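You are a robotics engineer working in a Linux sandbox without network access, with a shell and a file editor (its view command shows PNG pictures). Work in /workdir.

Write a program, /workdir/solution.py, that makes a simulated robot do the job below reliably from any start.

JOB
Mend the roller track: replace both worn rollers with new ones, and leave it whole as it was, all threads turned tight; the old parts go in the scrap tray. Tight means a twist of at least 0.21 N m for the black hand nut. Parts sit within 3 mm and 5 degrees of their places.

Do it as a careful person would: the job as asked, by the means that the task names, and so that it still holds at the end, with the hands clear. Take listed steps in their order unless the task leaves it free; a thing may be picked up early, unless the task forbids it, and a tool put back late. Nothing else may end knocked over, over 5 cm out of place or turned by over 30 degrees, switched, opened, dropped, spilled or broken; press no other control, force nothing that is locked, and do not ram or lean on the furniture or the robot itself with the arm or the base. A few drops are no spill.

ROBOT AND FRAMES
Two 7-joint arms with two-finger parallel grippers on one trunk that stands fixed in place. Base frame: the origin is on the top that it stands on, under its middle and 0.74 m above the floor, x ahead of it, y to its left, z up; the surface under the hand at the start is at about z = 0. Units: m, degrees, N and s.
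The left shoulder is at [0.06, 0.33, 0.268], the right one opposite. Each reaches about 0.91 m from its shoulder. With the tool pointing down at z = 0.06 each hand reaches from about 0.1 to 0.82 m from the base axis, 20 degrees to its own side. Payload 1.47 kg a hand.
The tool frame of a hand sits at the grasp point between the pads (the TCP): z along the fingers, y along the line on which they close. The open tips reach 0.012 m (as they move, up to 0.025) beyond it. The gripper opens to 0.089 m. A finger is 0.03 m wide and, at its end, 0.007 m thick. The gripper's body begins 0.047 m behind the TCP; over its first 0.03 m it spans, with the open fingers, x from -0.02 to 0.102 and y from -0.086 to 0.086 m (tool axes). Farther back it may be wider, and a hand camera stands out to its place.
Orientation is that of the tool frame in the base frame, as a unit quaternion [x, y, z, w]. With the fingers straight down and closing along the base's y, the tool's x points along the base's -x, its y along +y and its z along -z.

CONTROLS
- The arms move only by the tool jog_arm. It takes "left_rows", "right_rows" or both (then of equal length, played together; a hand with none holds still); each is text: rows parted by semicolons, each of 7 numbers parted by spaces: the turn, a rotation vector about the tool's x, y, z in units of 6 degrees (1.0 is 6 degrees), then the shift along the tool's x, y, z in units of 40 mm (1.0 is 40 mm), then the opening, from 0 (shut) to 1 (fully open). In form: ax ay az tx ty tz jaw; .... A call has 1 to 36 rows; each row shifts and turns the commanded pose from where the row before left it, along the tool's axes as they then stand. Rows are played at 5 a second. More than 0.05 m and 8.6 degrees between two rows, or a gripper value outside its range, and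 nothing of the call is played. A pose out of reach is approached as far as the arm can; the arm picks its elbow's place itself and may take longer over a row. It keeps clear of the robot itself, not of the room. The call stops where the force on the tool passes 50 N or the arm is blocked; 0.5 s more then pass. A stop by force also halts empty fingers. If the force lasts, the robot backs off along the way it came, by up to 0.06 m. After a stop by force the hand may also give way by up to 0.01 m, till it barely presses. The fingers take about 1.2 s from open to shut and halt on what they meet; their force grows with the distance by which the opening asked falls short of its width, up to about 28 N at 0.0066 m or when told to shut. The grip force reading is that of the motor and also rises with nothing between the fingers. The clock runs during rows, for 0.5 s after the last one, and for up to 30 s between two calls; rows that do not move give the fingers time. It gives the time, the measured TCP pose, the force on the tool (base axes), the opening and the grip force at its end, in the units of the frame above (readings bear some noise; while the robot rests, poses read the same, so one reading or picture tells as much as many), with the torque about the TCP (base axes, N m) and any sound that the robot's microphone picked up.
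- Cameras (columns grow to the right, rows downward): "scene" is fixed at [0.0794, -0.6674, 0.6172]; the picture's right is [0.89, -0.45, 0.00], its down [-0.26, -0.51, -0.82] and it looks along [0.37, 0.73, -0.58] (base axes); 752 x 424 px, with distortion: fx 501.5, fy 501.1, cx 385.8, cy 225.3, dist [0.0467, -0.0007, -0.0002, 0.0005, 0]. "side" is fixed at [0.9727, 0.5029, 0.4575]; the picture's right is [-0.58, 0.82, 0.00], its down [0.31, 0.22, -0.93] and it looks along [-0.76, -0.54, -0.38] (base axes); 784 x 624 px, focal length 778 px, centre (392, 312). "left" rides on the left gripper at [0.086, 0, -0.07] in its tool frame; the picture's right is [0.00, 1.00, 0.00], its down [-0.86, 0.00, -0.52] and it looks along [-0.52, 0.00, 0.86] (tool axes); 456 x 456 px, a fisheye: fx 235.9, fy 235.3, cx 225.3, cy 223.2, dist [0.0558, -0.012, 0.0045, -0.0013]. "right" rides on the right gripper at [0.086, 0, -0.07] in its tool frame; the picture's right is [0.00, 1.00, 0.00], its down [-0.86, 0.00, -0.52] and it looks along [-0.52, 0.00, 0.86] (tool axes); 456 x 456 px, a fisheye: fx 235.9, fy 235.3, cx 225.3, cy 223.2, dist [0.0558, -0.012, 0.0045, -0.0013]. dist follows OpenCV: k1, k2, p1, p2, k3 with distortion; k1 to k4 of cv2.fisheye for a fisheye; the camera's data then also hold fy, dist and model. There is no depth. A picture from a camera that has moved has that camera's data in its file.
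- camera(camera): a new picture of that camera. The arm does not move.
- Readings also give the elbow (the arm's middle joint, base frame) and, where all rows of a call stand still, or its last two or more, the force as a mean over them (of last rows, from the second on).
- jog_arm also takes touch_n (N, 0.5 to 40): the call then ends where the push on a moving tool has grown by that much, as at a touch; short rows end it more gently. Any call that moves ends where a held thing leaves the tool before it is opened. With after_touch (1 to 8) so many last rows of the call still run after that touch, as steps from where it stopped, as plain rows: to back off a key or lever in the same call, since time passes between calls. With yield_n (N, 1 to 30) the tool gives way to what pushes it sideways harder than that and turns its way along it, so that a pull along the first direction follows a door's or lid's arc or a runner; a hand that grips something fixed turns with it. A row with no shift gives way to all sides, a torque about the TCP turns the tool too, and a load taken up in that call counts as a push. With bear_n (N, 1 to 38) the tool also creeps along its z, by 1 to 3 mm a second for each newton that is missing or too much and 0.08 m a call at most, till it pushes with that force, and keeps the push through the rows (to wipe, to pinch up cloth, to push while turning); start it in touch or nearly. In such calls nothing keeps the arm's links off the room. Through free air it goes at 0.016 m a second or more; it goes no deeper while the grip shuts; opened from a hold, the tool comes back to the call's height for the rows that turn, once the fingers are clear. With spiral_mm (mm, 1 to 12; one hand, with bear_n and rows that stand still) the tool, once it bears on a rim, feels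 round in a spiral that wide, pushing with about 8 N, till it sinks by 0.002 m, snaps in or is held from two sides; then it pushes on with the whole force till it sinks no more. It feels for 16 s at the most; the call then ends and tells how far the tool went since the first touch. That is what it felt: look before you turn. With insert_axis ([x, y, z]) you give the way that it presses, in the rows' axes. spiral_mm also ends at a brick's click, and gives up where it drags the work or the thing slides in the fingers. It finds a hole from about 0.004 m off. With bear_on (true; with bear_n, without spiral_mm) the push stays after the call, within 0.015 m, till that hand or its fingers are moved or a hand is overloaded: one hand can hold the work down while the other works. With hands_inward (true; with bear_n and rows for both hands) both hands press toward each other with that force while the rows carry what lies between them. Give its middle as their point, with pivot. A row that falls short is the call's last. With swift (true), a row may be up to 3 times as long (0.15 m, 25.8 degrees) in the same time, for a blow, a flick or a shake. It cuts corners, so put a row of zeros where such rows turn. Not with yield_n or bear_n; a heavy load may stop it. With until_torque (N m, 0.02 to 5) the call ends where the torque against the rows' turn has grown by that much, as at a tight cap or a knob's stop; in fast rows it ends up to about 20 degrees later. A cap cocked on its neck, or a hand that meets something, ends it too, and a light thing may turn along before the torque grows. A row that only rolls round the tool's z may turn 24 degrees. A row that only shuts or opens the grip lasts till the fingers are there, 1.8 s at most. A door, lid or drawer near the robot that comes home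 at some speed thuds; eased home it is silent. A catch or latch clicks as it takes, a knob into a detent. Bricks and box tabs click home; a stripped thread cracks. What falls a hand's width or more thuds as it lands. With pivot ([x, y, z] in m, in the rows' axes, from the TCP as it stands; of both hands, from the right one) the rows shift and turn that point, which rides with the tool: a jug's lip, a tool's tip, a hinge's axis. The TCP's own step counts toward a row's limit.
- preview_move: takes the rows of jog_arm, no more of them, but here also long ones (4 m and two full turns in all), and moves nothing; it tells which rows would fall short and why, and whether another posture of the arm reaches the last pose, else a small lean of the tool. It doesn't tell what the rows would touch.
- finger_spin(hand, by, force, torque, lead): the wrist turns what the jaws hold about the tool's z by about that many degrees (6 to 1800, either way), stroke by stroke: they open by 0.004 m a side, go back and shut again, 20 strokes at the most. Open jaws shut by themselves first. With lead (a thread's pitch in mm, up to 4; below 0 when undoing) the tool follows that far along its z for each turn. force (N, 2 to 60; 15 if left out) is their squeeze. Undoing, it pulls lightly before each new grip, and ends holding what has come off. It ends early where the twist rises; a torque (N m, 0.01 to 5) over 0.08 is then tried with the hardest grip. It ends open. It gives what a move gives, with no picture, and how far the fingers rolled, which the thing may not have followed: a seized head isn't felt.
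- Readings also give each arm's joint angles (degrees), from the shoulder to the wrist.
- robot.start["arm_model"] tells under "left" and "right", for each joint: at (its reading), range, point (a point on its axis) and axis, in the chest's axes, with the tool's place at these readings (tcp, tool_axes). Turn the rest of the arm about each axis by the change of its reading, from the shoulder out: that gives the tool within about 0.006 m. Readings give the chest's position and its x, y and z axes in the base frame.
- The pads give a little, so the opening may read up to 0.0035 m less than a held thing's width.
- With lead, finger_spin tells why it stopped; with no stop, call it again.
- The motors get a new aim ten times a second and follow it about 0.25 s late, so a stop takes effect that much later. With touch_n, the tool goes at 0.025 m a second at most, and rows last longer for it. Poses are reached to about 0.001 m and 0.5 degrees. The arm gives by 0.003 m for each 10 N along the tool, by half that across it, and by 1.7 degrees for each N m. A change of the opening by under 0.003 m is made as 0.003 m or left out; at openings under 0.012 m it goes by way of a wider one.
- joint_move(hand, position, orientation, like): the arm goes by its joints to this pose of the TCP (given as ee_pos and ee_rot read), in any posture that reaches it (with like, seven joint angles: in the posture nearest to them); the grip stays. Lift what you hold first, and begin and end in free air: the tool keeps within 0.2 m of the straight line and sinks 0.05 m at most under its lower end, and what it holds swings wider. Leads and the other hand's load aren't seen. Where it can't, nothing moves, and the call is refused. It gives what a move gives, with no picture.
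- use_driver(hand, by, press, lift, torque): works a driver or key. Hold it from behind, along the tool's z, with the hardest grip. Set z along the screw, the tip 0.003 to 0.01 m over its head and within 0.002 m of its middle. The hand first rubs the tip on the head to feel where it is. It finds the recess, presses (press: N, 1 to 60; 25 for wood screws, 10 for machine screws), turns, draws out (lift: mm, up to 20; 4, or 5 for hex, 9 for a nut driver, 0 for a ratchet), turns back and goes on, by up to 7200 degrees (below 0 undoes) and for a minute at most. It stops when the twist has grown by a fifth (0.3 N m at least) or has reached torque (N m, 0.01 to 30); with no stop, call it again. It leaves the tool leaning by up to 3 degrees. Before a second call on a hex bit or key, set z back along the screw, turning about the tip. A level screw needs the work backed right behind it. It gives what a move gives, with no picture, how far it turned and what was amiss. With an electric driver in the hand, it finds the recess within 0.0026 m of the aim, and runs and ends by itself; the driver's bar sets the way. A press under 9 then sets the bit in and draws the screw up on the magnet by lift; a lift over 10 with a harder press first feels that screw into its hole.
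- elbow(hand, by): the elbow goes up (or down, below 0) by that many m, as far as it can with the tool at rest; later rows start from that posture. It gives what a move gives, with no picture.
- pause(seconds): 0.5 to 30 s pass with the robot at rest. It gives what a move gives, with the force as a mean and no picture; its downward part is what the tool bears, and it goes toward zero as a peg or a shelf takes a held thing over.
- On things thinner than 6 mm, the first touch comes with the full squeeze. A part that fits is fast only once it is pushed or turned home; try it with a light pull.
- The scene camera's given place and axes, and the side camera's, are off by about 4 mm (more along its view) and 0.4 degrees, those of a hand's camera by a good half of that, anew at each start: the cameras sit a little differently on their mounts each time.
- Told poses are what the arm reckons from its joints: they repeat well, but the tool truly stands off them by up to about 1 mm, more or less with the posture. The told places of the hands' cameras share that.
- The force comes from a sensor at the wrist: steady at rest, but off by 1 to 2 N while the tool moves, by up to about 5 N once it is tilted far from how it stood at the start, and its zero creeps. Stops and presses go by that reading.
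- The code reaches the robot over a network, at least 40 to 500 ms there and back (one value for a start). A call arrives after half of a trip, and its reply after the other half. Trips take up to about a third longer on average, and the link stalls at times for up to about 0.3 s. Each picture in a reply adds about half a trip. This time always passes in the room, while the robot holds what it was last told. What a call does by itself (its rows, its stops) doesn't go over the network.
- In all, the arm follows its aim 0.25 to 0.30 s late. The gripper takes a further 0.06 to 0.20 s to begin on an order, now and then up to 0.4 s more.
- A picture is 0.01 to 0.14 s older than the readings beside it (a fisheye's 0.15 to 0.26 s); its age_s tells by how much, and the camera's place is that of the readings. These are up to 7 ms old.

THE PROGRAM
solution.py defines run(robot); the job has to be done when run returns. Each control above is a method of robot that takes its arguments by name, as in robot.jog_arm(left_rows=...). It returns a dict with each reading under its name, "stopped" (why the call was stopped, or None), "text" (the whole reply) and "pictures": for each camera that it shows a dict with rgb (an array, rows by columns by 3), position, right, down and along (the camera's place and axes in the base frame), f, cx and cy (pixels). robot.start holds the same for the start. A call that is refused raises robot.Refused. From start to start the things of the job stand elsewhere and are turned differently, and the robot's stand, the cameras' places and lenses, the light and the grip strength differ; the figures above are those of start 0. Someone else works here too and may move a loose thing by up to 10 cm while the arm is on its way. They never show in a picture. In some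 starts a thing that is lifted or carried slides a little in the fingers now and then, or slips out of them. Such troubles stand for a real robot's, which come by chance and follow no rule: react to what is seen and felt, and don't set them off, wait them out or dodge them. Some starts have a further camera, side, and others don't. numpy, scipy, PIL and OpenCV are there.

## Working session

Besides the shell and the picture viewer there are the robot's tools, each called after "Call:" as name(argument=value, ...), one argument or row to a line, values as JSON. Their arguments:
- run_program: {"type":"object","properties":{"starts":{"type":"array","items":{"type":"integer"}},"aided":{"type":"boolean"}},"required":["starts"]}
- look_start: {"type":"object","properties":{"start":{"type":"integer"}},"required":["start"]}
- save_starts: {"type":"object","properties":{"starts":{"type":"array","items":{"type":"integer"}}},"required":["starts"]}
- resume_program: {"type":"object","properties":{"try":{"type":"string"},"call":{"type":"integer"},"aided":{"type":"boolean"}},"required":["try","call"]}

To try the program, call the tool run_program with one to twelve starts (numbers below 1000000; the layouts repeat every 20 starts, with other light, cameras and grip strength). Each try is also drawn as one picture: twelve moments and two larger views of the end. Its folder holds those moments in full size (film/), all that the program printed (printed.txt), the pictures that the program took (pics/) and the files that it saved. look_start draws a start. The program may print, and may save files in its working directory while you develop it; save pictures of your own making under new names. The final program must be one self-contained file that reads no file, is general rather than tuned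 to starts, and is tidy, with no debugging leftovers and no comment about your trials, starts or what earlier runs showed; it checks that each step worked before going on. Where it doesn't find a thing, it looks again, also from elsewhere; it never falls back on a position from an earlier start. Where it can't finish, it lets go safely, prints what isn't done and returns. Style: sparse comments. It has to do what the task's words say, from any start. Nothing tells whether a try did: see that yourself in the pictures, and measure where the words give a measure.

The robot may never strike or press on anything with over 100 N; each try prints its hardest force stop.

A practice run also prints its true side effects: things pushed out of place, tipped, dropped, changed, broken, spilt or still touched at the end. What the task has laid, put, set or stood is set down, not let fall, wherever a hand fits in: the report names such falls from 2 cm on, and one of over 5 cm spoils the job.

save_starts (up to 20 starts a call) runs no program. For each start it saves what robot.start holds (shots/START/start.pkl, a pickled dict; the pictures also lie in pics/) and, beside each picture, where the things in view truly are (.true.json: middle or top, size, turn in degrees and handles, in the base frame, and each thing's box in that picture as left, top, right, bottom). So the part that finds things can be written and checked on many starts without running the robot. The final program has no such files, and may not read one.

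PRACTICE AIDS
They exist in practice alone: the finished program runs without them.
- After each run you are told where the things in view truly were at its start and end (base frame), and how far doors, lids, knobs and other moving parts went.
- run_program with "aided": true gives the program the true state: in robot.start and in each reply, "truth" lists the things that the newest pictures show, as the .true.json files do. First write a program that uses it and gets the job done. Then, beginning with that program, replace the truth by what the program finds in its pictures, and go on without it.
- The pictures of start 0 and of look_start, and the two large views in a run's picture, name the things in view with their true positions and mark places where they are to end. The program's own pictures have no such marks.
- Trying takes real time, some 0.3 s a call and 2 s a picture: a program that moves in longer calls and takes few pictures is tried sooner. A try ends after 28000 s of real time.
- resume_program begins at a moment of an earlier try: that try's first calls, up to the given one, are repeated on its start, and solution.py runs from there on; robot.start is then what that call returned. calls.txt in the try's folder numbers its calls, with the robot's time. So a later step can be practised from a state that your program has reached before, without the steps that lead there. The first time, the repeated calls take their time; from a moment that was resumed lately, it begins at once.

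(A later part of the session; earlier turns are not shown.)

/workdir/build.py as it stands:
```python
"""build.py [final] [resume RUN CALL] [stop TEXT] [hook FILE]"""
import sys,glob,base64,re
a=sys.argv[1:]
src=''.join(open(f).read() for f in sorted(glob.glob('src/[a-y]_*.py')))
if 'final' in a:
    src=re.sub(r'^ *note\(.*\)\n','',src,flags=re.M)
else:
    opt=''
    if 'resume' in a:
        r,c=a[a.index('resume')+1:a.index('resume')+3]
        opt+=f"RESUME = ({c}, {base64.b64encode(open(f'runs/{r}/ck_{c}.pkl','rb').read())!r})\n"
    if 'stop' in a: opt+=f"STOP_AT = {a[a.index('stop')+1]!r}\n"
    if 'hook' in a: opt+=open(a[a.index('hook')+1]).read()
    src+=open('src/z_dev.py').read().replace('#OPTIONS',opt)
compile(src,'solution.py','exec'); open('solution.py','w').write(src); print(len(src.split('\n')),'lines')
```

```bash
cd /workdir && python3 build.py final && wc -l solution.py && sed -n 1,330p solution.py
```

```text
1126 lines
1125 solution.py
"""Mend the roller track.

The nuts, the bridge and the rails are taken off and laid on free spots of the table, the worn
rollers go to the scrap tray, the new ones into their slots, and the track is built up again.
Poses are 4 x 4 matrices in the base frame; lengths are in m and angles in degrees.
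"""
import math

import cv2
import numpy as np
from numpy.linalg import inv, norm
from scipy import ndimage
from scipy.optimize import least_squares
from scipy.spatial.transform import Rotation

# The track's frame: x along the rollers, y along the rails, origin on the table under its middle.
STUD_X = 0.059
PIN_Y = 0.104
SLOTS_Y = (np.arange(6) - 2.5) * 0.052
SLOT_DEPTH = 0.024
STUD_TOP = 0.099
TRACK_SIZE = (0.18, 0.32)
CRADLE_SIZE = (0.14, 0.11)
CRADLE_Z = 0.025
TRAY_SIZE = (0.19, 0.15)
TRAY_FLOOR = 0.004
TRAY_RIM = 0.035
THREAD_LENGTH = 0.0075
THREAD_PITCH_MM = 1.25
TIGHT_NM = 0.3

ATTEMPTS = 6
FULL_OPENING = 0.089
CARRY_Z = 0.155
HIGH_Z = 0.34
TABLE_RGB = np.array([90.0, 115.0, 148.0])
FINGERS = np.array([(0, y, 0) for y in (-0.025, 0.025)])
GRIPPER = np.array([(x, y, 0) for x in (0.0, 0.06) for y in (-0.035, 0.0, 0.035)])
FINGERS_DOWN = np.diag([1.0, -1.0, -1.0, 1.0])


class Trouble(Exception):
    """A step has not worked."""


def shift(x=0.0, y=0.0, z=0.0):
    pose = np.eye(4)
    pose[:3, 3] = x, y, z
    return pose


def turn(x=0.0, y=0.0, z=0.0):
    pose = np.eye(4)
    pose[:3, :3] = Rotation.from_rotvec([x, y, z], degrees=True).as_matrix()
    return pose


def flat(x, y, z, yaw):
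    return shift(x, y, z) @ turn(z=yaw)


def nudge(six):
    return shift(*six[:3]) @ turn(*six[3:6])


def as_six(pose):
    return np.r_[pose[:3, 3], Rotation.from_matrix(pose[:3, :3]).as_rotvec(degrees=True)]


def apply(pose, points):
    return np.asarray(points) @ pose[:3, :3].T + pose[:3, 3]


def wrap(angle, period=360.0):
    return (angle + period / 2) % period - period / 2


def yaw_of(pose):
    return math.degrees(math.atan2(pose[1, 0], pose[0, 0]))


def lean_of(pose):
    return as_six(turn(z=-yaw_of(pose)) @ pose)[3:]


def at_height(pose, z):
    return shift(z=z - pose[2, 3]) @ pose


def apart(a, b):
    return norm(a[:2, 3] - b[:2, 3])


def spine(size):
    return np.linspace((-0.5, 0, 0), (0.5, 0, 0), 15) * (size[0] - size[1])


def within(pose, frame, size, margin):
    return (np.abs(apply(inv(frame), pose[:3, 3]))[:2] < np.array(size) / 2 + margin).all()


# ---------------------------------------------------------------- pictures

def tip_reach(opening):
    return np.interp(opening, [0.0, 0.02, 0.032, 0.045, 0.06, 0.089], [0.0244, 0.0254, 0.025, 0.0235, 0.0212, 0.0127])


def colour_masks(rgb):
    hue, sat, val = cv2.split(cv2.cvtColor(np.ascontiguousarray(rgb, np.float32), cv2.COLOR_RGB2HSV))
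    hue = wrap(hue)
    return {
        "table": (hue > -165) & (hue < -128) & (sat > 0.22) & (val > 45),
        "white": (sat < 0.2) & (val > 140),
        "yellow": (hue > 41) & (hue < 66) & (sat > 0.42) & (val > 70),
        "orange": (hue > 10) & (hue < 29) & (sat > 0.58) & (val > 85),
        "brown": (hue > -5) & (hue < 27) & (sat > 0.14) & (sat < 0.52) & (val > 30) & (val < 170),
        "red": (hue > -20) & (hue < 9) & (sat > 0.32) & (val > 45),
        "black": (sat < 0.24) & (val < 95) | (val < 45),
    }


class View:
    """A white-balanced picture of a hand camera, with the pose and opening of that hand."""

    def __init__(self, picture, tool, opening, mount, gains):
        self.lens = picture["f"], picture["fy"], picture["cx"], picture["cy"], np.array(picture["dist"])
        self.told = shift(*picture["position"])
        axes = np.array([picture["right"], picture["down"], picture["along"]]).T
        self.told[:3, :3] = Rotation.from_matrix(axes).as_matrix()
        self.camera = self.told @ mount
        self.tool, self.opening = tool, opening
        rgb = cv2.GaussianBlur(np.asarray(picture["rgb"], np.float32), (0, 0), 0.7)
        table = colour_masks(rgb * gains)["table"]
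        self.gains = TABLE_RGB / np.median(rgb[table], axis=0) if table.mean() > 0.04 else gains
        self.rgb = (rgb * self.gains).astype(np.float32)

    def pixels(self, local):
        fx, fy, cx, cy, k = self.lens
        radius = np.hypot(local[..., 0], local[..., 1]) + 1e-12
        t = np.arctan2(radius, local[..., 2])
        scale = t * (1 + k[0] * t**2 + k[1] * t**4 + k[2] * t**6 + k[3] * t**8) / radius
        return np.stack([cx + fx * scale * local[..., 0], cy + fy * scale * local[..., 1]], -1)

    def project(self, points):
        return self.pixels(apply(inv(self.camera), points))

    def sees(self, points):
        """Which points lie in the picture and are not hidden by the gripper."""
        local = apply(inv(self.camera), points)
        uv = self.pixels(local)
        size = np.array(self.rgb.shape[1::-1])
        seen = (local[..., 2] > 0) & (uv > 3).all(-1) & (uv < size - 4).all(-1)
        seen &= norm(uv - size / 2, axis=-1) < 0.57 * size[0]
        to_tool = inv(self.tool)
        eye = apply(to_tool, self.camera[:3, 3])
        ray = apply(to_tool, points) - eye
        run = np.minimum(ray[..., 0], -1e-9)
        seen &= eye[2] + ray[..., 2] * (0.037 - eye[0]) / run > -0.0492
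        tip = tip_reach(self.opening)
        for x in (0.017, 0.006, -0.006, -0.017):
            t = (x - eye[0]) / run
            out = np.abs(eye[1] + t * ray[..., 1]) - self.opening / 2
            back = tip - (eye[2] + t * ray[..., 2])
            thick = np.interp(back, [0.0, 0.015, 0.035, 0.06], [0.009, 0.014, 0.024, 0.07])
            seen &= ~((t < 1) & (back > -0.002) & (out > -0.0015) & (out < thick))
        return seen

    def sample(self, uv, image=None):
        uv = uv.astype(np.float32)
        return cv2.remap(self.rgb if image is None else image, uv[..., 0], uv[..., 1], cv2.INTER_LINEAR)

    def colours_at(self, points):
        """Colour masks at a grid of points, and where they are valid."""
        seen = self.sees(points)
        masks = colour_masks(self.sample(self.project(points)))
        return {name: mask & seen for name, mask in masks.items()}, seen

    def share(self, colour, pose, size):
        """How much of a flat patch shows that colour."""
        masks, seen = self.colours_at(apply(pose, grid((0, 0), 0.5, 0.05, 0.0) * (*size, 0)))
        return masks[colour].sum() / max(1, seen.sum())


def grid(centre, half, cell, z):
    steps = np.arange(-round(half / cell), round(half / cell) + 1) * cell
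    x, y = np.meshgrid(centre[0] + steps, centre[1] + steps, indexing="ij")
    return np.stack([x, y, np.full_like(x, z)], -1)


def find_bars(view, colour, size, z, centre, half, offsets=(0.0,), least=0.55):
    """Coloured bars of that size at height z, best first, as (score, x, y, yaw)."""
    cell = 0.002 if half < 0.32 else 0.003
    points = grid(centre, half, cell, z)
    masks, seen = view.colours_at(points)
    mask = ndimage.binary_closing(masks[colour], iterations=3) if size[0] == size[1] else masks[colour]
    mask, seen = mask.astype(np.float32), seen.astype(np.float32)
    rim = 0.012
    local = grid((0, 0), math.hypot(size[0] / 2, size[1] / 2 + max(offsets)) + rim, cell, 0.0)
    best, best_yaw = np.zeros_like(mask), np.zeros_like(mask)
    step = 180 if size[0] == size[1] else min(6.0, 0.6 / size[0])
    for yaw in np.arange(0, 180, step):
        along, across, _ = np.moveaxis(apply(turn(z=-yaw), local), -1, 0)
        if size[0] == size[1]:
            outside = np.hypot(along, across) - size[0] / 2
        else:
            across = np.min([np.abs(across - offset) for offset in offsets], axis=0)
            outside = np.maximum(np.abs(along) - size[0] / 2, across - size[1] / 2)
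        shares = []
        for zone in (outside <= 0, (outside > 0.002) & (outside < rim)):
            kernel = (zone / zone.sum()).astype(np.float32)
            hit, valid = (cv2.filter2D(a, -1, kernel, borderType=cv2.BORDER_CONSTANT) for a in (mask, seen))
            shares.append(hit / np.maximum(valid, 0.75))
        score = shares[0] - shares[1]
        best_yaw[score > best] = yaw
        best = np.maximum(best, score)
    found = []
    while best.max() > least:
        i = np.unravel_index(best.argmax(), best.shape)
        found.append((best[i], *points[i][:2], best_yaw[i]))
        local = np.abs(apply(inv(flat(*points[i], best_yaw[i])), points))
        best[(local[..., 0] < size[0] * 0.7) & (local[..., 1] < size[1] * 0.9)] = 0
    return found


# An outline is a set of points on a part's edges, each with the direction that leads off the part.

def segment(a, b, count, outward):
    t = (np.arange(count)[:, None] + 0.5) / count
    return np.hstack([np.array(a) * (1 - t) + np.array(b) * t, np.tile(outward, (count, 1))])


def ring(centre, radius, count, sign=1.0, axes=(0, 1)):
    angle = (np.arange(count) + 0.5) * 2 * np.pi / count
    radial = np.zeros((count, 3))
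    radial[:, axes[0]], radial[:, axes[1]] = np.cos(angle), np.sin(angle)
    return np.hstack([centre + radial * radius, radial * sign])


def plate(length, width, z, holes=()):
    x, y = length / 2, width / 2
    pieces = [segment((-x + 0.003, s * y, z), (x - 0.003, s * y, z), 30, (0, s, 0)) for s in (-1, 1)]
    pieces += [segment((s * x, -y * 0.8, z), (s * x, y * 0.8, z), 8, (s, 0, 0)) for s in (-1, 1)]
    pieces += [ring((place, 0, z), bore / 2, 14, -1.0) for place, bore in holes]
    return np.vstack(pieces)


def drum(eye, axis, ends, radius):
    """The silhouette of a cylinder about one of the frame's axes."""
    across = [i for i in range(3) if i != axis]
    unit = np.eye(3)[axis]
    pieces = []
    for end, sign in zip(ends, (-1, 1)):
        circle = ring(unit * end, radius, 36, axes=across)
        to_eye = eye - circle[:, :3]
        side, face = (to_eye * circle[:, 3:]).sum(1) > 0, sign * to_eye[:, axis] > 0
        circle[:, 3:] += sign * unit * np.where(side, 1.0, 0.0)[:, None]
        pieces.append(circle[side != face])
    distance = norm(eye[across])
    if distance > radius * 1.2:
        for sign in (-1, 1):
            angle = math.atan2(eye[across[1]], eye[across[0]]) + sign * math.acos(radius / distance)
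            radial = np.zeros(3)
            radial[across] = math.cos(angle), math.sin(angle)
            count = int((ends[1] - ends[0]) / 0.004)
            pieces.append(segment(unit * ends[0] + radial * radius, unit * ends[1] + radial * radius, count, radial))
    return np.vstack(pieces)


def roller_outline(eye):
    """The axle hides the middle of the near end."""
    outline = drum(eye, 0, (-0.0473, 0.0473), 0.014)
    return outline[(np.abs(outline[:, 1]) > 0.006) | (outline[:, 0] * eye[0] < 0)]


class Kind:
    """What a sort of part looks like and how it is held. Its frame has x along it and z up."""

    def __init__(self, colour, tint, size, top, bottom, seat_z, grip_z, outline):
        self.colour, self.tint = colour, np.array(tint, np.float32)
        self.size, self.top, self.bottom = size, top, bottom
        self.seat_z, self.grip_z, self.outline = seat_z, grip_z, outline
        self.round = size[0] == size[1]
        # How far its pose may be off (x, y, z, roll, pitch, yaw) in each situation.
        if self.round:
            self.lying = [0.01, 0.01, 0.0003, 0, 0, 0]
            self.fallen = [0.01, 0.01, 0.01, 3, 3, 0]
            self.held = [0.003, 0.0005, 0.005, 0, 5, 0]
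            self.seated = [0.0005, 0.0005, 0.004, 0, 0, 0]
        else:
            self.lying = [0.01, 0.01, 0.001, 0.3, 0.3, 5]
            self.fallen = [0.01, 0.01, 0.01, 0, 6, 5]
            self.held = [0.01, 0.0007, 0.007, 0.3, 8, 0.7]
            self.seated = [0.005, 0.005, 0, 0, 0.5, 3]


RAIL = Kind("white", (0.1, 0.3, 0.6), (0.3, 0.018), 0.009, 0.009, 0.064, 0.0195,
            lambda eye: plate(0.3, 0.018, 0.009, [(-PIN_Y, 0.0068), (0.0, 0.0092), (PIN_Y, 0.0068)]))
RAIL_ON_SIDE = Kind("white", RAIL.tint, RAIL.size, 0.009, 0.009, RAIL.seat_z, RAIL.grip_z,
                    lambda eye: plate(0.3, 0.018, 0.009))
BRIDGE = Kind("yellow", (-0.5, 1.5, -1.0), (0.156, 0.032), 0.006, 0.006, 0.079, 0.0215,
              lambda eye: plate(0.156, 0.032, 0.006, [(-STUD_X, 0.0094), (STUD_X, 0.0094)]))
NUT = Kind("black", (-0.3, -0.4, -0.3), (0.032, 0.032), 0.009, 0.009, 0.094, 0.0195,
           lambda eye: drum(eye, 2, (-0.004, 0.009), 0.0155))
UPTURNED_NUT = Kind("black", NUT.tint, NUT.size, 0.0065, 0.0065, NUT.seat_z, 0.021,
                    lambda eye: drum(eye, 2, (-0.0065, 0.0065), 0.0155))
NUT_ON_EDGE = Kind("black", NUT.tint, (0.013, 0.032), 0.0, 0.0153, NUT.seat_z, 0.015,
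                   lambda eye: drum(eye, 0, (-0.0065, 0.0065), 0.0155))
ROLLER = Kind("orange", (1.0, -1.0, 0.0), (0.094, 0.028), 0.0, 0.014, 0.046, 0.013, roller_outline)
ROLLER.held = [0.0003, 0.0007, 0.005, 0, 4, 0.7]
WORN = Kind("brown", (1.0, 0.0, -1.0), (0.094, 0.028), 0.0, 0.014, 0.046, 0.013, roller_outline)
TRAY = Kind("red", (1.0, -1.0, 0.0), TRAY_SIZE, 0.0, TRAY_RIM, TRAY_RIM, 0.0,
            lambda eye: plate(*TRAY_SIZE, 0.0))
RAILS = (RAIL, RAIL_ON_SIDE)
NUTS = (NUT, UPTURNED_NUT, NUT_ON_EDGE)
UPRIGHT = {RAIL_ON_SIDE: RAIL, UPTURNED_NUT: NUT, NUT_ON_EDGE: NUT}


def match_edges(view, kind, to_camera, reach):
    """For each visible outline point, the nearby pixel where the part's tint falls off most."""
    outline = kind.outline(inv(to_camera)[:3, 3])
    outline = outline[view.sees(apply(view.camera @ to_camera, outline[:, :3]))]
    if not len(outline):
        return np.zeros((0, 3)), np.zeros((0, 2)), np.zeros((0, 2)), 0
    points = outline[:, :3]
    uv = view.pixels(apply(to_camera, points))
    normal = view.pixels(apply(to_camera, points + 2e-4 * outline[:, 3:])) - uv
    normal /= norm(normal, axis=1, keepdims=True) + 1e-12
    steps = np.arange(-reach - 1, reach + 1.01, 0.5)
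    profile = view.sample(uv[:, None] + steps[None, :, None] * normal[:, None], view.rgb @ kind.tint)
    fall, steps = profile[:, :-4] - profile[:, 4:], steps[2:-2]
```

```bash
cd /workdir && sed -n 330,720p solution.py
```

```text
    fall, steps = profile[:, :-4] - profile[:, 4:], steps[2:-2]
    top = (fall * np.exp(-0.5 * (steps / reach) ** 2)).argmax(1)
    rows = np.arange(len(points))
    for _ in range(2):
        top = np.clip(top, 1, len(steps) - 2)
        top += np.stack([fall[rows, top + d] for d in (-1, 0, 1)]).argmax(0) - 1
    inner = np.clip(top, 1, len(steps) - 2)
    before, peak, after = (fall[rows, inner + d] for d in (-1, 0, 1))
    offset = steps[inner] + 0.25 * (after - before) / np.maximum(2 * peak - before - after, 1e-3)
    good = (top == inner) & (peak > 7)
    return points[good], (uv + offset[:, None] * normal)[good], normal[good], len(points)


def fit_edges(sights, spread, reaches):
    """Fit parameters, about 0 with that spread, to (view, kind, parameters -> pose in camera) sights.

    Returns them with the share of the visible outline that found an edge.
    """
    spread = np.r_[spread, 0.3]
    free = spread > 0
    values = np.zeros(len(spread))

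    def misses(scaled):
        values[free] = scaled * spread[free]
        return np.concatenate([((view.pixels(apply(pose(values), points)) - uv) * normal).sum(1) + values[-1]
                               for (view, _, pose), (points, uv, normal, _) in zip(sights, matches)])

    def residuals(scaled):
        miss = misses(scaled)
        return np.r_[np.sign(miss) * soft * np.sqrt(np.log1p((miss / soft) ** 2)), scaled * 0.7]

    scaled = np.zeros(free.sum())
    for reach in reaches:
        matches = [match_edges(view, kind, pose(values), reach) for view, kind, pose in sights]
        soft = max(0.5, reach / 3)
        scaled = least_squares(residuals, scaled, method="lm", max_nfev=12 * (len(scaled) + 1)).x
        miss = misses(scaled)
    return values[:-1], (np.abs(miss) < 1.0).sum() / max(30, sum(match[3] for match in matches))


def refine(views, kind, guess, spread, reaches=(8, 5, 3, 2)):
    """The part's pose, and how well its outline fits there."""
    sights = [(view, kind, lambda v, start=inv(view.camera) @ guess: start @ nudge(v)) for view in views]
    values, support = fit_edges(sights, spread, reaches)
    return guess @ nudge(values), support


def refine_stray(views, kind, guess):
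    """As refine, for a part that may have fallen over; the kind comes first and tells how it lies."""
    trials = [(kind, guess)]
    if kind in RAILS:
        trials = [(RAIL, guess), (RAIL_ON_SIDE, guess)]
    elif kind in NUTS:
        level = flat(*guess[:3, 3], yaw_of(guess))
        trials = [(NUT, level)] + [(NUT_ON_EDGE, level @ turn(z=yaw)) for yaw in range(-60, 91, 30)]
    fits = [(k, *refine(views, k, pose, k.fallen, (14, 8, 5, 3, 2))) for k, pose in trials]
    return max(fits, key=lambda fit: fit[2] + {NUT: 0.05, RAIL: 0.18}.get(fit[0], 0) - 0.01 * norm(lean_of(fit[1])))


def orient_nut(view, kind, pose):
    """The bright boss marks the underside. A nut on edge gets the x axis that leads away from it."""
    face = pose @ (shift(z=0.009) if kind.round else shift(0.0065) @ turn(y=90))
    boss, knob = (np.median(view.sample(view.project(apply(face, ring((0, 0, z), radius, 24)[None, :, :3]))).max(-1))
                  for z, radius in ((0.003, 0.0065), (0.0, 0.012)))
    if boss < 1.4 * knob + 5:
        return kind, pose
    return (UPTURNED_NUT, pose @ shift(z=0.0025)) if kind.round else (kind, pose @ turn(z=180))


def rail_seat(track, side):
    return track @ flat(side * STUD_X, 0, RAIL.seat_z, -90)


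def calibrate(views, track):
    """The camera's true mounting and the track's pose, from several views of the rails."""
    def sight(view, side):
        return view, RAIL, lambda v: inv(view.told @ nudge(v)) @ rail_seat(track @ flat(*v[6:10]), side)

    sights = [sight(view, side) for view in views for side in (-1, 1)]
    spread = [0.003] * 3 + [0.4] * 3 + [0.01, 0.01, 0.0002, 2.0]
    values, support = fit_edges(sights, spread, (12, 8, 4, 2, 2))
    return nudge(values), track @ flat(*values[6:10]), support


# ---------------------------------------------------------------- free room on the table

class Table:
    """A map of where the table has been seen bare, and of how far each place is from tall things."""

    CELL = 0.005

    def __init__(self):
        self.points = grid((0.4, 0.1), 0.8, self.CELL, 0.0)
        self.bare = np.zeros(self.points.shape[:2], bool)
        self.airway = np.ones(self.bare.shape)

    def add(self, view):
        self.bare |= ndimage.binary_closing(view.colours_at(self.points)[0]["table"])

    def under(self, things, margin=0.0):
        """The cells under things, given as (pose, size)."""
        covered = np.zeros_like(self.bare)
        for pose, size in things:
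            local = np.abs(apply(inv(flat(*pose[:3, 3], yaw_of(pose))), self.points))
            covered |= (local[..., 0] < size[0] / 2 + margin) & (local[..., 1] < size[1] / 2 + margin)
        return covered

    def clearance(self, free):
        return ndimage.distance_transform_edt(np.pad(free, 1))[1:-1, 1:-1] * self.CELL

    def at(self, clearance, places):
        index = np.rint((places[..., :2] - self.points[0, 0, :2]) / self.CELL).astype(int)
        index = np.clip(index, 0, len(clearance) - 1)
        return clearance[index[..., 0], index[..., 1]]

    def chart_airway(self, track, low_things):
        self.airway = self.clearance(self.bare | self.under(low_things, 0.03) | self.under([(track, TRACK_SIZE)], 0.07))

    def spot(self, hand, size, start, track, low_things, wrist=(0, 0, 0)):
        """A pose, best near start, with room for a part of that size and for a hand that leans out to wrist."""
        gripper = np.vstack([GRIPPER, np.linspace((0, 0, 0), wrist, 4)])
        room = self.clearance(self.bare & ~self.under(low_things + [(track, TRACK_SIZE)]))
        low = self.bare | self.under(low_things, 0.03)
        headroom = self.clearance(low & ~self.under([(track, TRACK_SIZE)], -0.015))
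        places = self.points[::3, ::3].reshape(-1, 3)
        reach, trunk = norm(places - hand.base[:3, 3], axis=1), hand.trunk_gap(places)
        usable = (reach > 0.26) & (reach < 0.63) & (places[:, 0] > 0.1) & (trunk > 0.15)
        places, reach, trunk = places[usable], reach[usable], trunk[usable]
        options = []
        for heading in range(-120, 121, 10):
            def least(clearance, points):
                return self.at(clearance, places[:, None] + apply(turn(z=heading), points)).min(1)
            beside = np.minimum(least(room, spine(size)) - size[1] / 2 - 0.015, least(room, FINGERS) - 0.03)
            above = np.minimum(least(headroom, gripper) - 0.062, least(headroom, spine(size)) - 0.02)
            cost = (0.6 * norm(places[:, :2] - start[:2, 3], axis=1) + 0.0005 * abs(heading - yaw_of(start))
                    - 6 * np.minimum(beside, 0.035) - 4 * np.minimum(above, 0.09)
                    + 4 * np.maximum(0, np.abs(reach - 0.45) - 0.12) + 4 * np.maximum(0, 0.24 - trunk))
            fits = np.minimum(beside, above) > 0
            options += [(c, *place[:2], heading) for c, place in zip(cost[fits], places[fits])]
        for _, x, y, heading in sorted(options):
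            pose = flat(x, y, 0, heading)
            if abs(hand.wrist(pose)) < 115 and hand.strain(pose @ shift(*wrist)) < 0.8:
                return pose
        raise Trouble("there is no room on the table to lay a part down")


# ---------------------------------------------------------------- arms

class Hand:
    """An arm. Its pose is that of the TCP, with z up the fingers and x toward the camera's side."""

    def __init__(self, robot, side, table):
        self.robot, self.side, self.table = robot, side, table
        self.sign = 1 if side == "left" else -1
        self.base = shift(0.06, 0.33 * self.sign)
        self.mount, self.gains = np.eye(4), np.ones(3)
        self.read(robot.start)
        self.aim, self.jaw, self.load, self.cramped = self.pose, FULL_OPENING, None, False

    def read(self, reply):
        tool = shift(*reply[f"{self.side}_ee_pos"])
        tool[:3, :3] = Rotation.from_quat(reply[f"{self.side}_ee_rot"]).as_matrix()
        self.pose = tool @ FINGERS_DOWN
        self.z = tool[2, 3]
        self.width = reply[f"{self.side}_gripper_width"]
        self.roll = self.sign * reply[f"{self.side}_joint angles"][6]
        self.stopped = reply.get("stopped") or ""
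        return reply

    def azimuth(self, pose):
        x, y = pose[:2, 3] - self.base[:2, 3]
        return math.degrees(math.atan2(y, x))

    def wrist(self, pose):
        return wrap(yaw_of(pose) - self.azimuth(pose))

    def trunk_gap(self, places):
        """How far from the trunk the arm passes when it reaches to these places."""
        base = self.base[:2, 3]
        out = places[..., :2] - base
        share = np.clip(-(out @ base) / ((out**2).sum(-1) + 1e-9), 0, 1)
        return norm(base + share[..., None] * out, axis=-1)

    def strain(self, pose):
        """Above 1 where the place is too near or too far for this arm."""
        return max(abs(apart(pose, self.base) - 0.45) / 0.25, 0.115 / self.trunk_gap(pose[:3, 3]))

    def ceiling(self, pose):
        return np.interp(apart(pose, self.base), (0.6, 0.69), (HIGH_Z, CARRY_Z))

    def path(self, start, end, step, swing=None):
        """Evenly spaced poses along a straight line, bent round the arm's own base."""
        if swing is None:
            swing = wrap(yaw_of(end) - yaw_of(start))
        places = np.linspace(start[:3, 3], end[:3, 3], 200)
        out = places[:, :2] - self.base[:2, 3]
        reach = norm(out, axis=1, keepdims=True)
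        berth = min(reach[0, 0], reach[-1, 0], 0.28 if self.load and self.load.kind in RAILS else 0.25)
        places[:, :2] += out * np.maximum(0, berth / reach - 1)
        run = np.r_[0, np.cumsum(norm(np.diff(places, axis=0), axis=1) + 1e-9)]
        lean, tilt = lean_of(start), lean_of(end) - lean_of(start)
        length = run[-1] * (1.3 if apart(start, end) > 0.1 else 1.0)
        count = max(1, math.ceil(length / step), math.ceil((abs(swing) + norm(tilt)) / 7.5))
        return [flat(*[np.interp(t * run[-1], run, axis) for axis in places.T], yaw_of(start) + swing * t)
                @ turn(*(lean + tilt * t)) for t in np.arange(1, count + 1) / count]

    def jog(self, poses, **options):
        for first in range(0, len(poses), 36):
            rows = []
            for pose in poses[first:first + 36]:
                step = as_six(FINGERS_DOWN @ inv(self.aim) @ pose @ FINGERS_DOWN)
                rows.append(" ".join(f"{v:.5f}" for v in (*step[3:] / 6, *step[:3] / 0.04, self.jaw / FULL_OPENING)))
                self.aim = pose
            self.read(self.robot.jog_arm(**{f"{self.side}_rows": ";".join(rows)}, **options))
            miss = as_six(inv(self.aim) @ self.pose)
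            if self.stopped or "bear_n" in options or norm(miss[:3]) > 0.002 or norm(miss[3:]) > 1.2:
                self.aim = self.pose
            else:
                self.aim = self.aim @ nudge(miss * 0.3)
            if self.load and (self.width < self.load.kind.size[1] - 0.006 or "left the tool" in self.stopped):
                part, self.load = self.load, None
                part.pose, part.astray = flat(*self.pose[:2, 3], part.pose[2, 3], yaw_of(self.pose)), True
                raise Trouble(f"the {part.name} has slipped out of the fingers")
            if self.stopped:
                return

    def move(self, target, step=0.045, swing=None):
        """Go to a pose in free air."""
        for _ in range(3):
            self.jog(self.path(self.aim, target, step, swing))
            if self.stopped:
                raise Trouble(f"the {self.side} arm was stopped: {self.stopped}")
            miss = as_six(inv(target) @ self.pose)
            if norm(miss[:3]) < 0.003 and norm(miss[3:]) < 1.5:
                return
            swing = None
        self.cramped = True
        raise Trouble(f"the {self.side} arm does not reach {target[:3, 3].round(3)}")

    def settle(self, target):
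        """Go to a pose as exactly as the readings allow."""
        for _ in range(4):
            self.move(target, step=0.01)
            miss = as_six(inv(target) @ self.pose)
            if norm(miss[:2]) < 0.0005 and abs(miss[5]) < 0.3:
                return

    def rise(self, z, step=0.03):
        if self.z < z - 0.002:
            self.move(at_height(self.aim, z), step)

    def travel(self, target):
        """Up, across and down, with the wrist turning within its range; high where tall things are near."""
        if apart(self.pose, target) > 0.025 or abs(wrap(yaw_of(target) - yaw_of(self.pose))) > 15:
            wrist = self.roll + wrap(self.wrist(self.aim) - self.roll)
            swing = self.wrist(target) - wrist + wrap(self.azimuth(target) - self.azimuth(self.aim))
            bulk = np.vstack([GRIPPER, apply(self.load.grip, spine(self.load.kind.size))]) if self.load else GRIPPER
            swept = np.array([apply(pose, bulk) for pose in self.path(self.aim, target, 0.03, swing)])
            low = max(self.z, target[2, 3]) < 0.28 and self.table.at(self.table.airway, swept).min() > 0.025
            height = CARRY_Z if low else HIGH_Z
            self.rise(min(height, self.ceiling(self.pose)))
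            self.move(at_height(target, max(min(height, self.ceiling(target)), target[2, 3])), swing=swing)
        if abs(self.z - target[2, 3]) > 0.002 or apart(self.pose, target) > 0.002:
            self.move(target)

    def rest(self):
        aside = flat(0.3, 0.62 * self.sign, HIGH_Z, 40 * self.sign)
        if norm(aside[:3, 3] - self.pose[:3, 3]) > 0.02:
            self.travel(aside)

    def lower(self, target, step=0.002, touch=3.0):
        """Go down to a pose; tells whether something was touched on the way."""
        self.jog(self.path(self.aim, target, step), touch_n=touch)
        return bool(self.stopped)

    def grip(self, opening):
        self.jaw = opening
        self.jog([self.aim])

    def release(self):
        self.load = None
        self.grip(min(FULL_OPENING, self.width + 0.012))

    def lift_elbow(self):
        """The arm reaches best with its elbow on top; a cramped arm gets there by its joints."""
        try:
            if self.cramped:
                self.cramped = False
                self.rest()
                tool = self.pose @ FINGERS_DOWN
                like = [-self.sign * self.azimuth(self.pose), -30, 0, 130, 0, 70, self.sign * self.wrist(self.pose)]
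                self.read(self.robot.joint_move(hand=self.side, position=tool[:3, 3].tolist(), like=like,
                                                orientation=Rotation.from_matrix(tool[:3, :3]).as_quat().tolist()))
            self.read(self.robot.elbow(hand=self.side, by=0.3))
        except self.robot.Refused as refusal:
            print(f"The {self.side} elbow stays where it is: {refusal}")
        self.aim = self.pose

    def spin(self, degrees, **options):
        reply = self.read(self.robot.finger_spin(hand=self.side, by=degrees, force=15, **options))
        self.aim = self.pose
        self.jaw = 0.0 if reply[f"{self.side}_gripper_force"] > 5 else self.width

    def view(self, reply):
        view = View(reply["pictures"][self.side], self.pose @ FINGERS_DOWN, self.width, self.mount, self.gains)
        self.gains = view.gains
        return view

    def look(self):
        self.read(self.robot.pause(seconds=0.5))
        return self.view(self.robot.camera(camera=self.side))


# ---------------------------------------------------------------- the job

class Part:
    def __init__(self, kind, name):
        self.kind, self.name = kind, name
        self.pose = self.seat = self.spot = self.grip = None
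        self.astray = False
        self.blocked = 0


class Job:
    def __init__(self, robot):
        self.robot = robot
        self.table = Table()
        self.left, self.right = Hand(robot, "left", self.table), Hand(robot, "right", self.table)
        self.track = self.tray = self.cradle = None
        self.attempt = 0
        self.nuts = [Part(NUT, "near nut"), Part(NUT, "far nut")]
        self.bridge = Part(BRIDGE, "bridge")
        self.rails = [Part(RAIL, "near rail"), Part(RAIL, "far rail")]
        self.worn = [Part(WORN, "first worn roller"), Part(WORN, "second worn roller")]
        self.spares = [Part(ROLLER, "first new roller"), Part(ROLLER, "second new roller")]
        self.sound = [Part(ROLLER, "sound roller") for _ in range(4)]
        self.covers = self.nuts + [self.bridge] + self.rails
        self.parts = self.covers + self.worn + self.spares + self.sound
        self.steps = [
            ("find the track, the tray and the new rollers", self.survey),
            *[(f"take off the {part.name}", self.take_off, part) for part in self.covers],
            ("find the worn rollers", self.find_worn),
            *[(f"scrap the {part.name}", self.scrap, part) for part in self.worn],
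            *[(f"fit the {part.name}", self.fit, part) for part in self.spares + self.rails[::-1] + [self.bridge]],
            *[(f"tighten the {part.name}", self.tighten, part) for part in self.nuts],
            ("check the finished track", self.inspect),
        ]

    def mend(self):
        """Work through the steps; one that fails is begun anew with empty hands."""
        while self.steps and self.attempt < ATTEMPTS:
            name, action, *arguments = self.steps[0]
            try:
                action(*arguments)
                self.steps.pop(0)
                self.attempt = 0
            except (Trouble, self.robot.Refused) as trouble:
                print(f"While trying to {name}: {trouble}")
                self.attempt += 1
                for hand in (self.left, self.right):
                    self.empty(hand)

    def empty(self, hand):
        """Lay down what the hand holds, open it and lift it clear."""
        hand.aim = hand.pose
        actions = [lambda: hand.load and self.park(hand, hand.load),
                   lambda: hand.load and self.drop_off(hand, hand.load),
                   lambda: hand.jaw == 0 and hand.release(),
                   lambda: hand.rise(CARRY_Z, 0.015)]
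        for action in actions:
            try:
                action()
            except (Trouble, self.robot.Refused) as trouble:
                print(f"While clearing the {hand.side} hand: {trouble}")
                hand.aim = hand.pose

    def use(self, hand):
        (self.right if hand is self.left else self.left).rest()
        hand.lift_elbow()
        return hand

    # ---- looking round

    def survey(self):
        left, right = self.left, self.right
        views = [left.view(self.robot.start), right.view(self.robot.start)] if self.attempt == 0 else []
        ahead = (0.45, 0.36, 0.54)[self.attempt % 3]
        for hand, y in ((right, -0.3), (left, 0.55), (left, 0.3), (left, 0.05)):
            if hand is left:
                right.rest()
            hand.jaw = FULL_OPENING
```

```bash
cd /workdir && sed -n 720,1125p solution.py
```

```text
            hand.jaw = FULL_OPENING
            hand.travel(flat(ahead, y, HIGH_Z, 0 if self.attempt < 3 else 45 * hand.sign))
            hand.lift_elbow()
            views.append(hand.look())
        for view in views:
            self.table.add(view)
        self.find_track(views[-2:], (0.38, 0.1), 0.4)
        self.measure_track()
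        self.find_tray([views[-4], views[-1]])
        self.find_spares(views[-3:-1])
        self.table.chart_airway(self.track, self.low_things())
        seats = [self.track @ shift(side * STUD_X, 0, NUT.seat_z) for side in (-1, 1)]
        seats += [self.track @ shift(z=BRIDGE.seat_z)] + [rail_seat(self.track, side) for side in (-1, 1)]
        for part, seat in zip(self.covers, seats):
            part.pose, part.seat, part.spot = seat, seat, None
        for part in self.rails + [self.bridge] + self.nuts:
            part.spot = self.table.spot(self.left, part.kind.size, part.seat, self.track, self.low_things())

    def find_track(self, views, centre, half):
        found = [bar for view in views for bar in
                 find_bars(view, "white", RAIL.size, RAIL.seat_z + RAIL.top, centre, half, (-STUD_X, STUD_X), 0.5)[:1]]
        if not found:
            raise Trouble("the track is not in sight")
        _, x, y, yaw = max(found)
        self.track = flat(x, y, 0, wrap(yaw - 90, 180))

    def measure_track(self):
        views = []
        for y, z, heading in ((0, 0.24, 0), (0.03, 0.17, 90), (0, 0.155, 0), (-0.03, 0.17, -90)):
            self.left.travel(self.track @ flat(0, y, z, heading))
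            views.append(self.left.look())
            self.table.add(views[-1])
            if len(views) == 1:
                self.find_track(views, self.track[:2, 3], 0.22)
        mount, track, support = calibrate(views, self.track)
        if support < 0.5:
            raise Trouble("the track cannot be measured")
        self.left.mount, self.track = mount, track

    def find_tray(self, views):
        found = [bar for view in views for bar in find_bars(view, "red", TRAY_SIZE, 0.02, (0.38, -0.2), 0.35)]
        if not found:
            raise Trouble("the scrap tray is not in sight")
        _, x, y, yaw = max(found)
        self.tray = flat(x, y, TRAY_RIM, wrap(yaw, 180))

    def find_spares(self, views):
        poses = []
        found = [bar for view in views for bar in
                 find_bars(view, "orange", ROLLER.size, CRADLE_Z, (0.38, 0.38), 0.31, least=0.65)]
        for _, x, y, yaw in sorted(found, reverse=True):
            pose = flat(x, y, CRADLE_Z, wrap(yaw, 180))
            if not within(pose, self.track, TRACK_SIZE, 0.015) and all(apart(pose, other) > 0.03 for other in poses):
                poses.append(pose)
        if len(poses) < 2:
            raise Trouble("the new rollers are not in sight")
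        self.spares[0].pose, self.spares[1].pose = poses[:2]
        self.cradle = flat(*(poses[0][:3, 3] + poses[1][:3, 3]) / 2, yaw_of(poses[0]))

    def low_things(self):
        things = [(self.tray, TRAY_SIZE), (self.cradle, CRADLE_SIZE)]
        for part in self.parts:
            if part.spot is not None:
                things += [(part.spot, part.kind.size), (part.spot, (0.04, 0.09))]
        return things

    def view_slots(self):
        """A view of the track, and which of its slots hold an orange roller."""
        hand = self.use(self.left)
        hand.jaw = FULL_OPENING
        outlooks = flat(-0.05, 0, 0.19, 0), flat(0, 0.05, 0.2, -90), flat(-0.03, 0, 0.24, 0)
        hand.travel(self.track @ outlooks[self.attempt % 3])
        view = hand.look()
        shares = [view.share("orange", self.track @ shift(0, y, 0.052), (0.07, 0.012)) for y in SLOTS_Y]
        return view, np.array(shares) > 0.25

    def measure_tray(self, view):
        """Tells whether the tray was found."""
        guesses = [self.tray] + [flat(x, y, TRAY_RIM, yaw) for _, x, y, yaw in
                                 find_bars(view, "red", TRAY_SIZE, 0.02, self.tray[:2, 3], 0.25, least=0.3)[:1]]
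        fits = [refine([view], TRAY, guess @ turn(z=quarter), [0.02, 0.02, 0.001, 0, 0, 10], (20, 12, 6, 3))
                for guess in guesses for quarter in (0, 90)]
        pose, support = max(fits, key=lambda fit: fit[1])
        if support > 0.65:
            self.tray = flat(*pose[:2, 3], TRAY_RIM, wrap(yaw_of(pose), 180))
        return support > 0.65

    def tray_views(self, hand):
        for back, height in ((0.02, CARRY_Z), (0.0, 0.2), (0.02, CARRY_Z), (0.04, 0.26)):
            outlook = self.tray @ shift(-back)
            hand.travel(at_height(outlook, min(height, hand.ceiling(outlook))))
            view = hand.look()
            if self.measure_tray(view):
                yield view

    def count_scrap(self, hand):
        """How many rollers lie in the tray; each hides about a tenth of its floor."""
        hand.jaw = FULL_OPENING
        for view in self.tray_views(hand):
            return round((1 - view.share("red", at_height(self.tray, 0.018), (0.175, 0.135))) / 0.105)
        raise Trouble("the scrap tray is not in sight")

    def plausible(self, hand, part, pose):
        """Whether a stray part may lie in that pose and be picked up there."""
        on_track = 0.05 if part.kind in RAILS else 0.02
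        lowest = on_track if within(pose, self.track, TRACK_SIZE, -0.02) else -0.02
        highest = 0.115 if within(pose, self.track, TRACK_SIZE, 0.02) else 0.045
        taken = [(self.tray, TRAY_SIZE)]
        taken += [(other.pose, other.kind.size) for other in self.parts
                  if other is not part and other.kind.colour == part.kind.colour and other.pose is not None]
        return (hand.strain(pose) < 1.25 and self.table.at(self.table.airway, pose[:3, 3]) > 0.04
                and lowest < pose[2, 3] - part.kind.bottom < highest
                and not any(within(pose, *thing, 0.005) for thing in taken))

    def sightings(self, hand, part):
        """How the part may lie: as it last did, then as seen from above that place and from all round."""
        kind, last = UPRIGHT.get(part.kind, part.kind), part.pose
        if not part.astray:
            yield part.kind, last, []
        reach = (0.42, 0.3, 0.54)[self.attempt % 3]
        round_about = [hand.base @ turn(z=hand.sign * angle) @ shift(reach, 0, HIGH_Z) for angle in range(-60, 81, 28)]
        round_about = [pose for pose in round_about if self.table.at(self.table.airway, pose[:3, 3]) > 0.03]
        overhead = flat(*last[:2, 3], min(0.22, hand.ceiling(last)), yaw_of(hand.pose))
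        for outlook in [overhead] + sorted(round_about, key=lambda pose: apart(pose, last)):
            hand.jaw = FULL_OPENING
            hand.travel(outlook)
            view, fits = hand.look(), []
            least_score, least_support = (0.3, 0.7) if kind is NUT else (0.4, 0.45)
            for z in {round(height, 2) for height in (last[2, 3], kind.bottom, kind.seat_z)}:
                bars = find_bars(view, kind.colour, kind.size, z + kind.top, outlook[:2, 3], 0.31, least=least_score)
                for score, x, y, yaw in bars[:8]:
                    yaw = hand.azimuth(shift(x, y)) if kind is NUT else yaw_of(last) + wrap(yaw - yaw_of(last), 180)
                    lying, pose, support = refine_stray([view], kind, flat(x, y, z, yaw))
                    if support > least_support and self.plausible(hand, part, pose):
                        fits.append((support + 0.5 * score - 0.5 * apart(pose, last), lying, pose))
            if fits:
                _, lying, pose = max(fits, key=lambda fit: fit[0])
                yield lying, pose, [view]

    def locate(self, hand, part):
        """Bring the open hand just above a part, and measure the part from there."""
        for kind, pose, views in self.sightings(hand, part):
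            for _ in range(4):
                hand.jaw = kind.size[1] + 0.018
                above = shift(z=0.045) @ self.grasp(hand, kind, pose, part.blocked)
                hand.travel(at_height(above, max(above[2, 3], CARRY_Z)) if views else above)
                if views and hand.lower(above, 0.005, 4.0):
                    hand.rise(hand.z + 0.01)
                view, guess = hand.look(), pose
                if views:
                    kind, pose, support = refine_stray(views + [view], kind, guess)
                else:
                    pose, support = refine([view], kind, guess, kind.lying)
                if support < (0.55 if views and kind not in NUTS else 0.7):
                    break
                if views and not self.plausible(hand, part, pose):
                    break
                if norm(pose[:3, 3] - guess[:3, 3]) < 0.006 and abs(wrap(yaw_of(pose) - yaw_of(guess))) < 20:
                    part.blocked *= apart(pose, part.pose) < 0.02
                    part.kind, part.pose = orient_nut(view, kind, pose) if views and kind in NUTS else (kind, pose)
                    part.astray = False
                    return
        raise Trouble(f"the {part.name} is not found")

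    # ---- handling

    def grasp(self, hand, kind, pose, blocked):
        """Where to grip: at the middle, or further along where that is blocked or out of reach."""
        middle = flat(*pose[:3, 3], yaw_of(pose))
        if kind not in NUTS:
            middle = middle @ turn(y=lean_of(pose)[1])
        slack = np.clip(kind.size[0] / 2 - 0.022, 0, 0.05)
        wanted = slack * (0, 1, -1)[blocked % 3]
        along = min(np.linspace(-slack, slack, 21), key=lambda x: abs(x - wanted)
                    + 5 * max(0, abs(apart(middle @ shift(x), hand.base) - 0.44) - 0.25))
        return middle @ shift(along, 0, kind.grip_z)

    def close_on(self, hand, part, grasp):
        kind = part.kind
        hand.jaw = kind.size[1] + (0.009 if part.blocked else 0.018)
        hand.travel(shift(z=0.035) @ grasp)
        if hand.lower(grasp, 0.005, 4.0):
            if hand.z > grasp[2, 3] + 0.005:
                part.blocked += 1
                if kind.round:
                    part.pose = flat(*part.pose[:3, 3], hand.azimuth(grasp) + wrap(hand.wrist(grasp) + 50, 180))
                raise Trouble(f"something is in the way of the fingers at the {part.name}")
            hand.rise(hand.z + 0.0025)
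        hand.grip(0.0)
        if abs(hand.width - kind.size[1]) > 0.003:
            raise Trouble(f"the fingers missed the {part.name}")
        held = as_six(inv(hand.pose) @ part.pose)
        part.grip = shift(held[0], 0, held[2])
        if kind in (*RAILS, BRIDGE) and refine([hand.look()], kind, hand.pose @ part.grip, kind.lying)[1] < 0.68:
            raise Trouble(f"the {part.name} is not where it was gripped")

    def unscrew(self, hand, nut):
        if nut.pose[2, 3] > NUT.seat_z + 0.005:
            hand.spin(360, lead=THREAD_PITCH_MM, torque=0.08)
        for _ in range(5):
            hand.spin(-1800, lead=-THREAD_PITCH_MM, torque=0.8)
            if hand.jaw == 0 or hand.stopped:
                break
        if hand.jaw != 0:
            nut.astray = True
            raise Trouble(f"the {nut.name} has not come off")

    def lift(self, hand, part):
        """Grip a part that has been located and lift it out of its place."""
        self.close_on(hand, part, self.grasp(hand, part.kind, part.pose, part.blocked))
        if part.kind in NUTS and apart(part.pose, part.seat) < 0.005:
            self.unscrew(hand, part)
        hand.load, part.blocked = part, 0
        hand.rise(hand.z + 0.05, 0.008)

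    def in_hand(self, hand, part):
        """Measure how the part hangs in the fingers, in which it may have slid down."""
        kind = part.kind
        if kind is WORN:
            return
        view, held = hand.look(), hand.pose @ part.grip
        pose, support = refine([view], kind, held, kind.held)
        if support < 0.65:
            fits = [refine([view], kind, held @ shift(z=-0.006) @ turn(y=pitch), kind.held) for pitch in (0, -7, 7)]
            pose, support = max(fits + [(pose, support + 0.1)], key=lambda fit: fit[1])
        slide = as_six(inv(held) @ pose)
        if not kind.round and slide[2] > -0.0015 and abs(slide[4]) < 1.2:
            pose, support = refine([view], kind, held, np.multiply(kind.held, (1, 1, 0, 0, 0, 1)))
        if support > 0.45:
            part.grip = inv(hand.pose) @ pose

    def let_go(self, hand, part, place):
        hand.release()
        part.pose = place
        hand.move(hand.aim @ shift(z=0.04), 0.03)

    def touch_down(self, hand, part, place):
        """Lower the held part to that pose; tells whether it came to rest there."""
        target = place @ inv(part.grip)
        touched = hand.lower(shift(z=0.01) @ target, 0.005) or hand.lower(shift(z=-0.008) @ target)
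        return touched and hand.z - target[2, 3] < 0.008

    def park(self, hand, part):
        """Lay the held part on a free spot of the table."""
        for _ in range(3):
            if part.spot is None:
                part.spot = self.table.spot(hand, part.kind.size, hand.pose, self.track, self.low_things())
            place = at_height(part.spot, part.kind.bottom)
            hand.travel(shift(z=0.045) @ place @ inv(part.grip))
            self.in_hand(hand, part)
            if self.touch_down(hand, part, place):
                self.let_go(hand, part, place)
                return
            self.table.bare &= ~self.table.under([(part.spot, part.kind.size)])
            part.spot = None
        raise Trouble(f"the {part.name} does not come to rest on the table")

    def drop_off(self, hand, part):
        """Lower the held part onto whatever is under it."""
        hand.lower(at_height(hand.aim, 0.015), 0.003)
        part.astray = True
        self.let_go(hand, part, flat(*(hand.pose @ part.grip)[:3, 3], yaw_of(hand.pose)))

    def tip_over(self, hand, part):
        """Take a part that lies wrong to a roomy spot and give it a quarter turn toward upright."""
        if part.kind in NUTS:
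            room, grasp, lean = (0.38, 0.08), turn(y=27) @ shift(-0.003, 0, 0.024), turn(y=-53)
        else:
            room, grasp, lean = (0.34, 0.12), shift(z=0.028), turn(x=-57)
        part.spot = None
        part.spot = self.table.spot(hand, room, part.pose, self.track, self.low_things(), lean[:3, 2] * 0.25)
        self.lift(hand, part)
        self.park(hand, part)
        self.locate(hand, part)
        middle = flat(*part.pose[:3, 3], yaw_of(part.pose))
        self.close_on(hand, part, middle @ grasp)
        hand.load = part
        hand.rise(hand.z + 0.04, 0.008)
        hand.move(at_height(middle, 0.05) @ lean @ inv(part.grip))
        self.drop_off(hand, part)
        self.locate(hand, part)

    def locate_upright(self, hand, part):
        self.locate(hand, part)
        for _ in range(3):
            if part.kind in UPRIGHT:
                self.tip_over(hand, part)
        if part.kind in UPRIGHT:
            raise Trouble(f"the {part.name} is not upright")

    def insert(self, hand, part, seat, depth):
        """Lower the held part into its seat, feeling for the holes where it catches."""
        for _ in range(2):
            hand.travel(shift(z=depth + 0.015) @ seat @ inv(part.grip))
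            self.in_hand(hand, part)
            target = seat @ inv(part.grip)
            hand.settle(shift(z=depth + 0.003) @ target)
            for push in range(4):
                if push:
                    hand.jog([hand.aim] * 3, bear_n=8, spiral_mm=3)
                hand.lower(at_height(hand.aim, target[2, 3] - 0.004) if push else shift(z=-0.004) @ target)
                if hand.z - target[2, 3] < (0.004 if push else 0.0025):
                    return
            hand.rise(target[2, 3] + depth + 0.015, 0.008)
        raise Trouble(f"the {part.name} does not go into its seat")

    def check_seat(self, hand, part):
        pose, support = refine([hand.look()], part.kind, part.seat, part.kind.seated)
        ends = [(side * part.kind.size[0] / 2, 0, 0) for side in (-1, 1)]
        part.astray = support < 0.55 or norm(apply(pose, ends) - apply(part.seat, ends), axis=1).max() > 0.003
        if part.astray:
            raise Trouble(f"the {part.name} does not sit in its place")

    # ---- the steps

    def take_off(self, part):
        hand = self.use(self.left)
        self.locate(hand, part)
        if part.grip is None and apart(part.pose, part.seat) < 0.002:
            part.seat = part.pose
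        self.lift(hand, part)
        self.park(hand, part)

    def find_worn(self):
        _, orange = self.view_slots()
        if orange.sum() != len(self.sound):
            raise Trouble("the worn rollers are not told from the sound ones")
        for part, y in zip(self.worn + self.sound, [*SLOTS_Y[~orange], *SLOTS_Y[orange]]):
            part.pose = part.seat = self.track @ shift(0, y, ROLLER.seat_z)
        for spare, worn in zip(self.spares, self.worn):
            spare.seat = worn.seat

    def lay_in_tray(self, hand, worn):
        for view in self.tray_views(hand):
            lanes = [self.tray @ shift(0, y, TRAY_FLOOR + WORN.bottom - TRAY_RIM) for y in (-0.028, 0.028)]
            place, aimed = max(lanes, key=lambda lane: view.share("red", lane, (0.13, 0.05))), self.tray
            hand.travel(shift(z=0.045) @ place @ inv(worn.grip))
            resting = self.touch_down(hand, worn, place)
            if resting and self.measure_tray(hand.look()) and apart(aimed, self.tray) < 0.015:
                self.let_go(hand, worn, place)
                return
        raise Trouble(f"the {worn.name} does not come to rest in the tray")

    def scrap(self, worn):
        def hand_for(*places):
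            return self.use(min(self.left, self.right, key=lambda hand: max(0.8, *map(hand.strain, places))))

        if worn.astray and self.count_scrap(hand_for(self.tray)) > self.worn.index(worn):
            return
        hand = hand_for(self.tray, worn.pose)
        if self.attempt:
            self.locate(hand, worn)
        self.lift(hand, worn)
        self.lay_in_tray(hand, worn)
        worn.astray = True
        if self.count_scrap(hand) <= self.worn.index(worn):
            raise Trouble(f"the {worn.name} is not seen in the tray")

    def fit(self, part):
        hand = self.use(self.left)
        self.locate_upright(hand, part)
        self.lift(hand, part)
        depth = SLOT_DEPTH if part.kind is ROLLER else STUD_TOP - part.kind.seat_z + part.kind.bottom
        self.insert(hand, part, part.seat, depth)
        self.let_go(hand, part, part.seat)
        self.check_seat(hand, part)
        part.spot = None

    def tighten(self, nut):
        hand = self.use(self.left)
        self.locate_upright(hand, nut)
        thread = shift(z=THREAD_LENGTH) @ nut.seat
        if apart(nut.pose, thread) < 0.003 and nut.pose[2, 3] < thread[2, 3] + 0.003 and not nut.blocked:
            thread = at_height(thread, nut.pose[2, 3])
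            hand.travel(thread @ shift(z=NUT.grip_z + 0.03))
        else:
            self.lift(hand, nut)
            self.insert(hand, nut, thread, STUD_TOP - thread[2, 3] + NUT.bottom)
            hand.release()
        nut.pose, nut.astray, nut.blocked = nut.seat, True, 1
        hand.settle(thread @ shift(z=NUT.grip_z + 0.001))
        for _ in range(4):
            hand.spin(1800, lead=THREAD_PITCH_MM, torque=TIGHT_NM)
            if hand.stopped:
                break
        hand.spin(90, torque=TIGHT_NM)
        if "torque asked" not in hand.stopped:
            raise Trouble(f"the {nut.name} has not become tight")
        hand.travel(at_height(nut.seat, CARRY_Z))
        self.check_seat(hand, nut)

    def inspect(self):
        view, orange = self.view_slots()
        supports = [refine([view], part.kind, part.seat, part.kind.seated, (3, 2))[1] for part in self.covers]
        self.left.rest()
        if not orange.all() or min(supports) < 0.35:
            raise Trouble("the track does not look whole")


def run(robot):
    job = Job(robot)
    job.mend()
    if job.steps:
        print("Not done: " + "; ".join(step[0] for step in job.steps))
    else:
        print("The track is mended.")
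```

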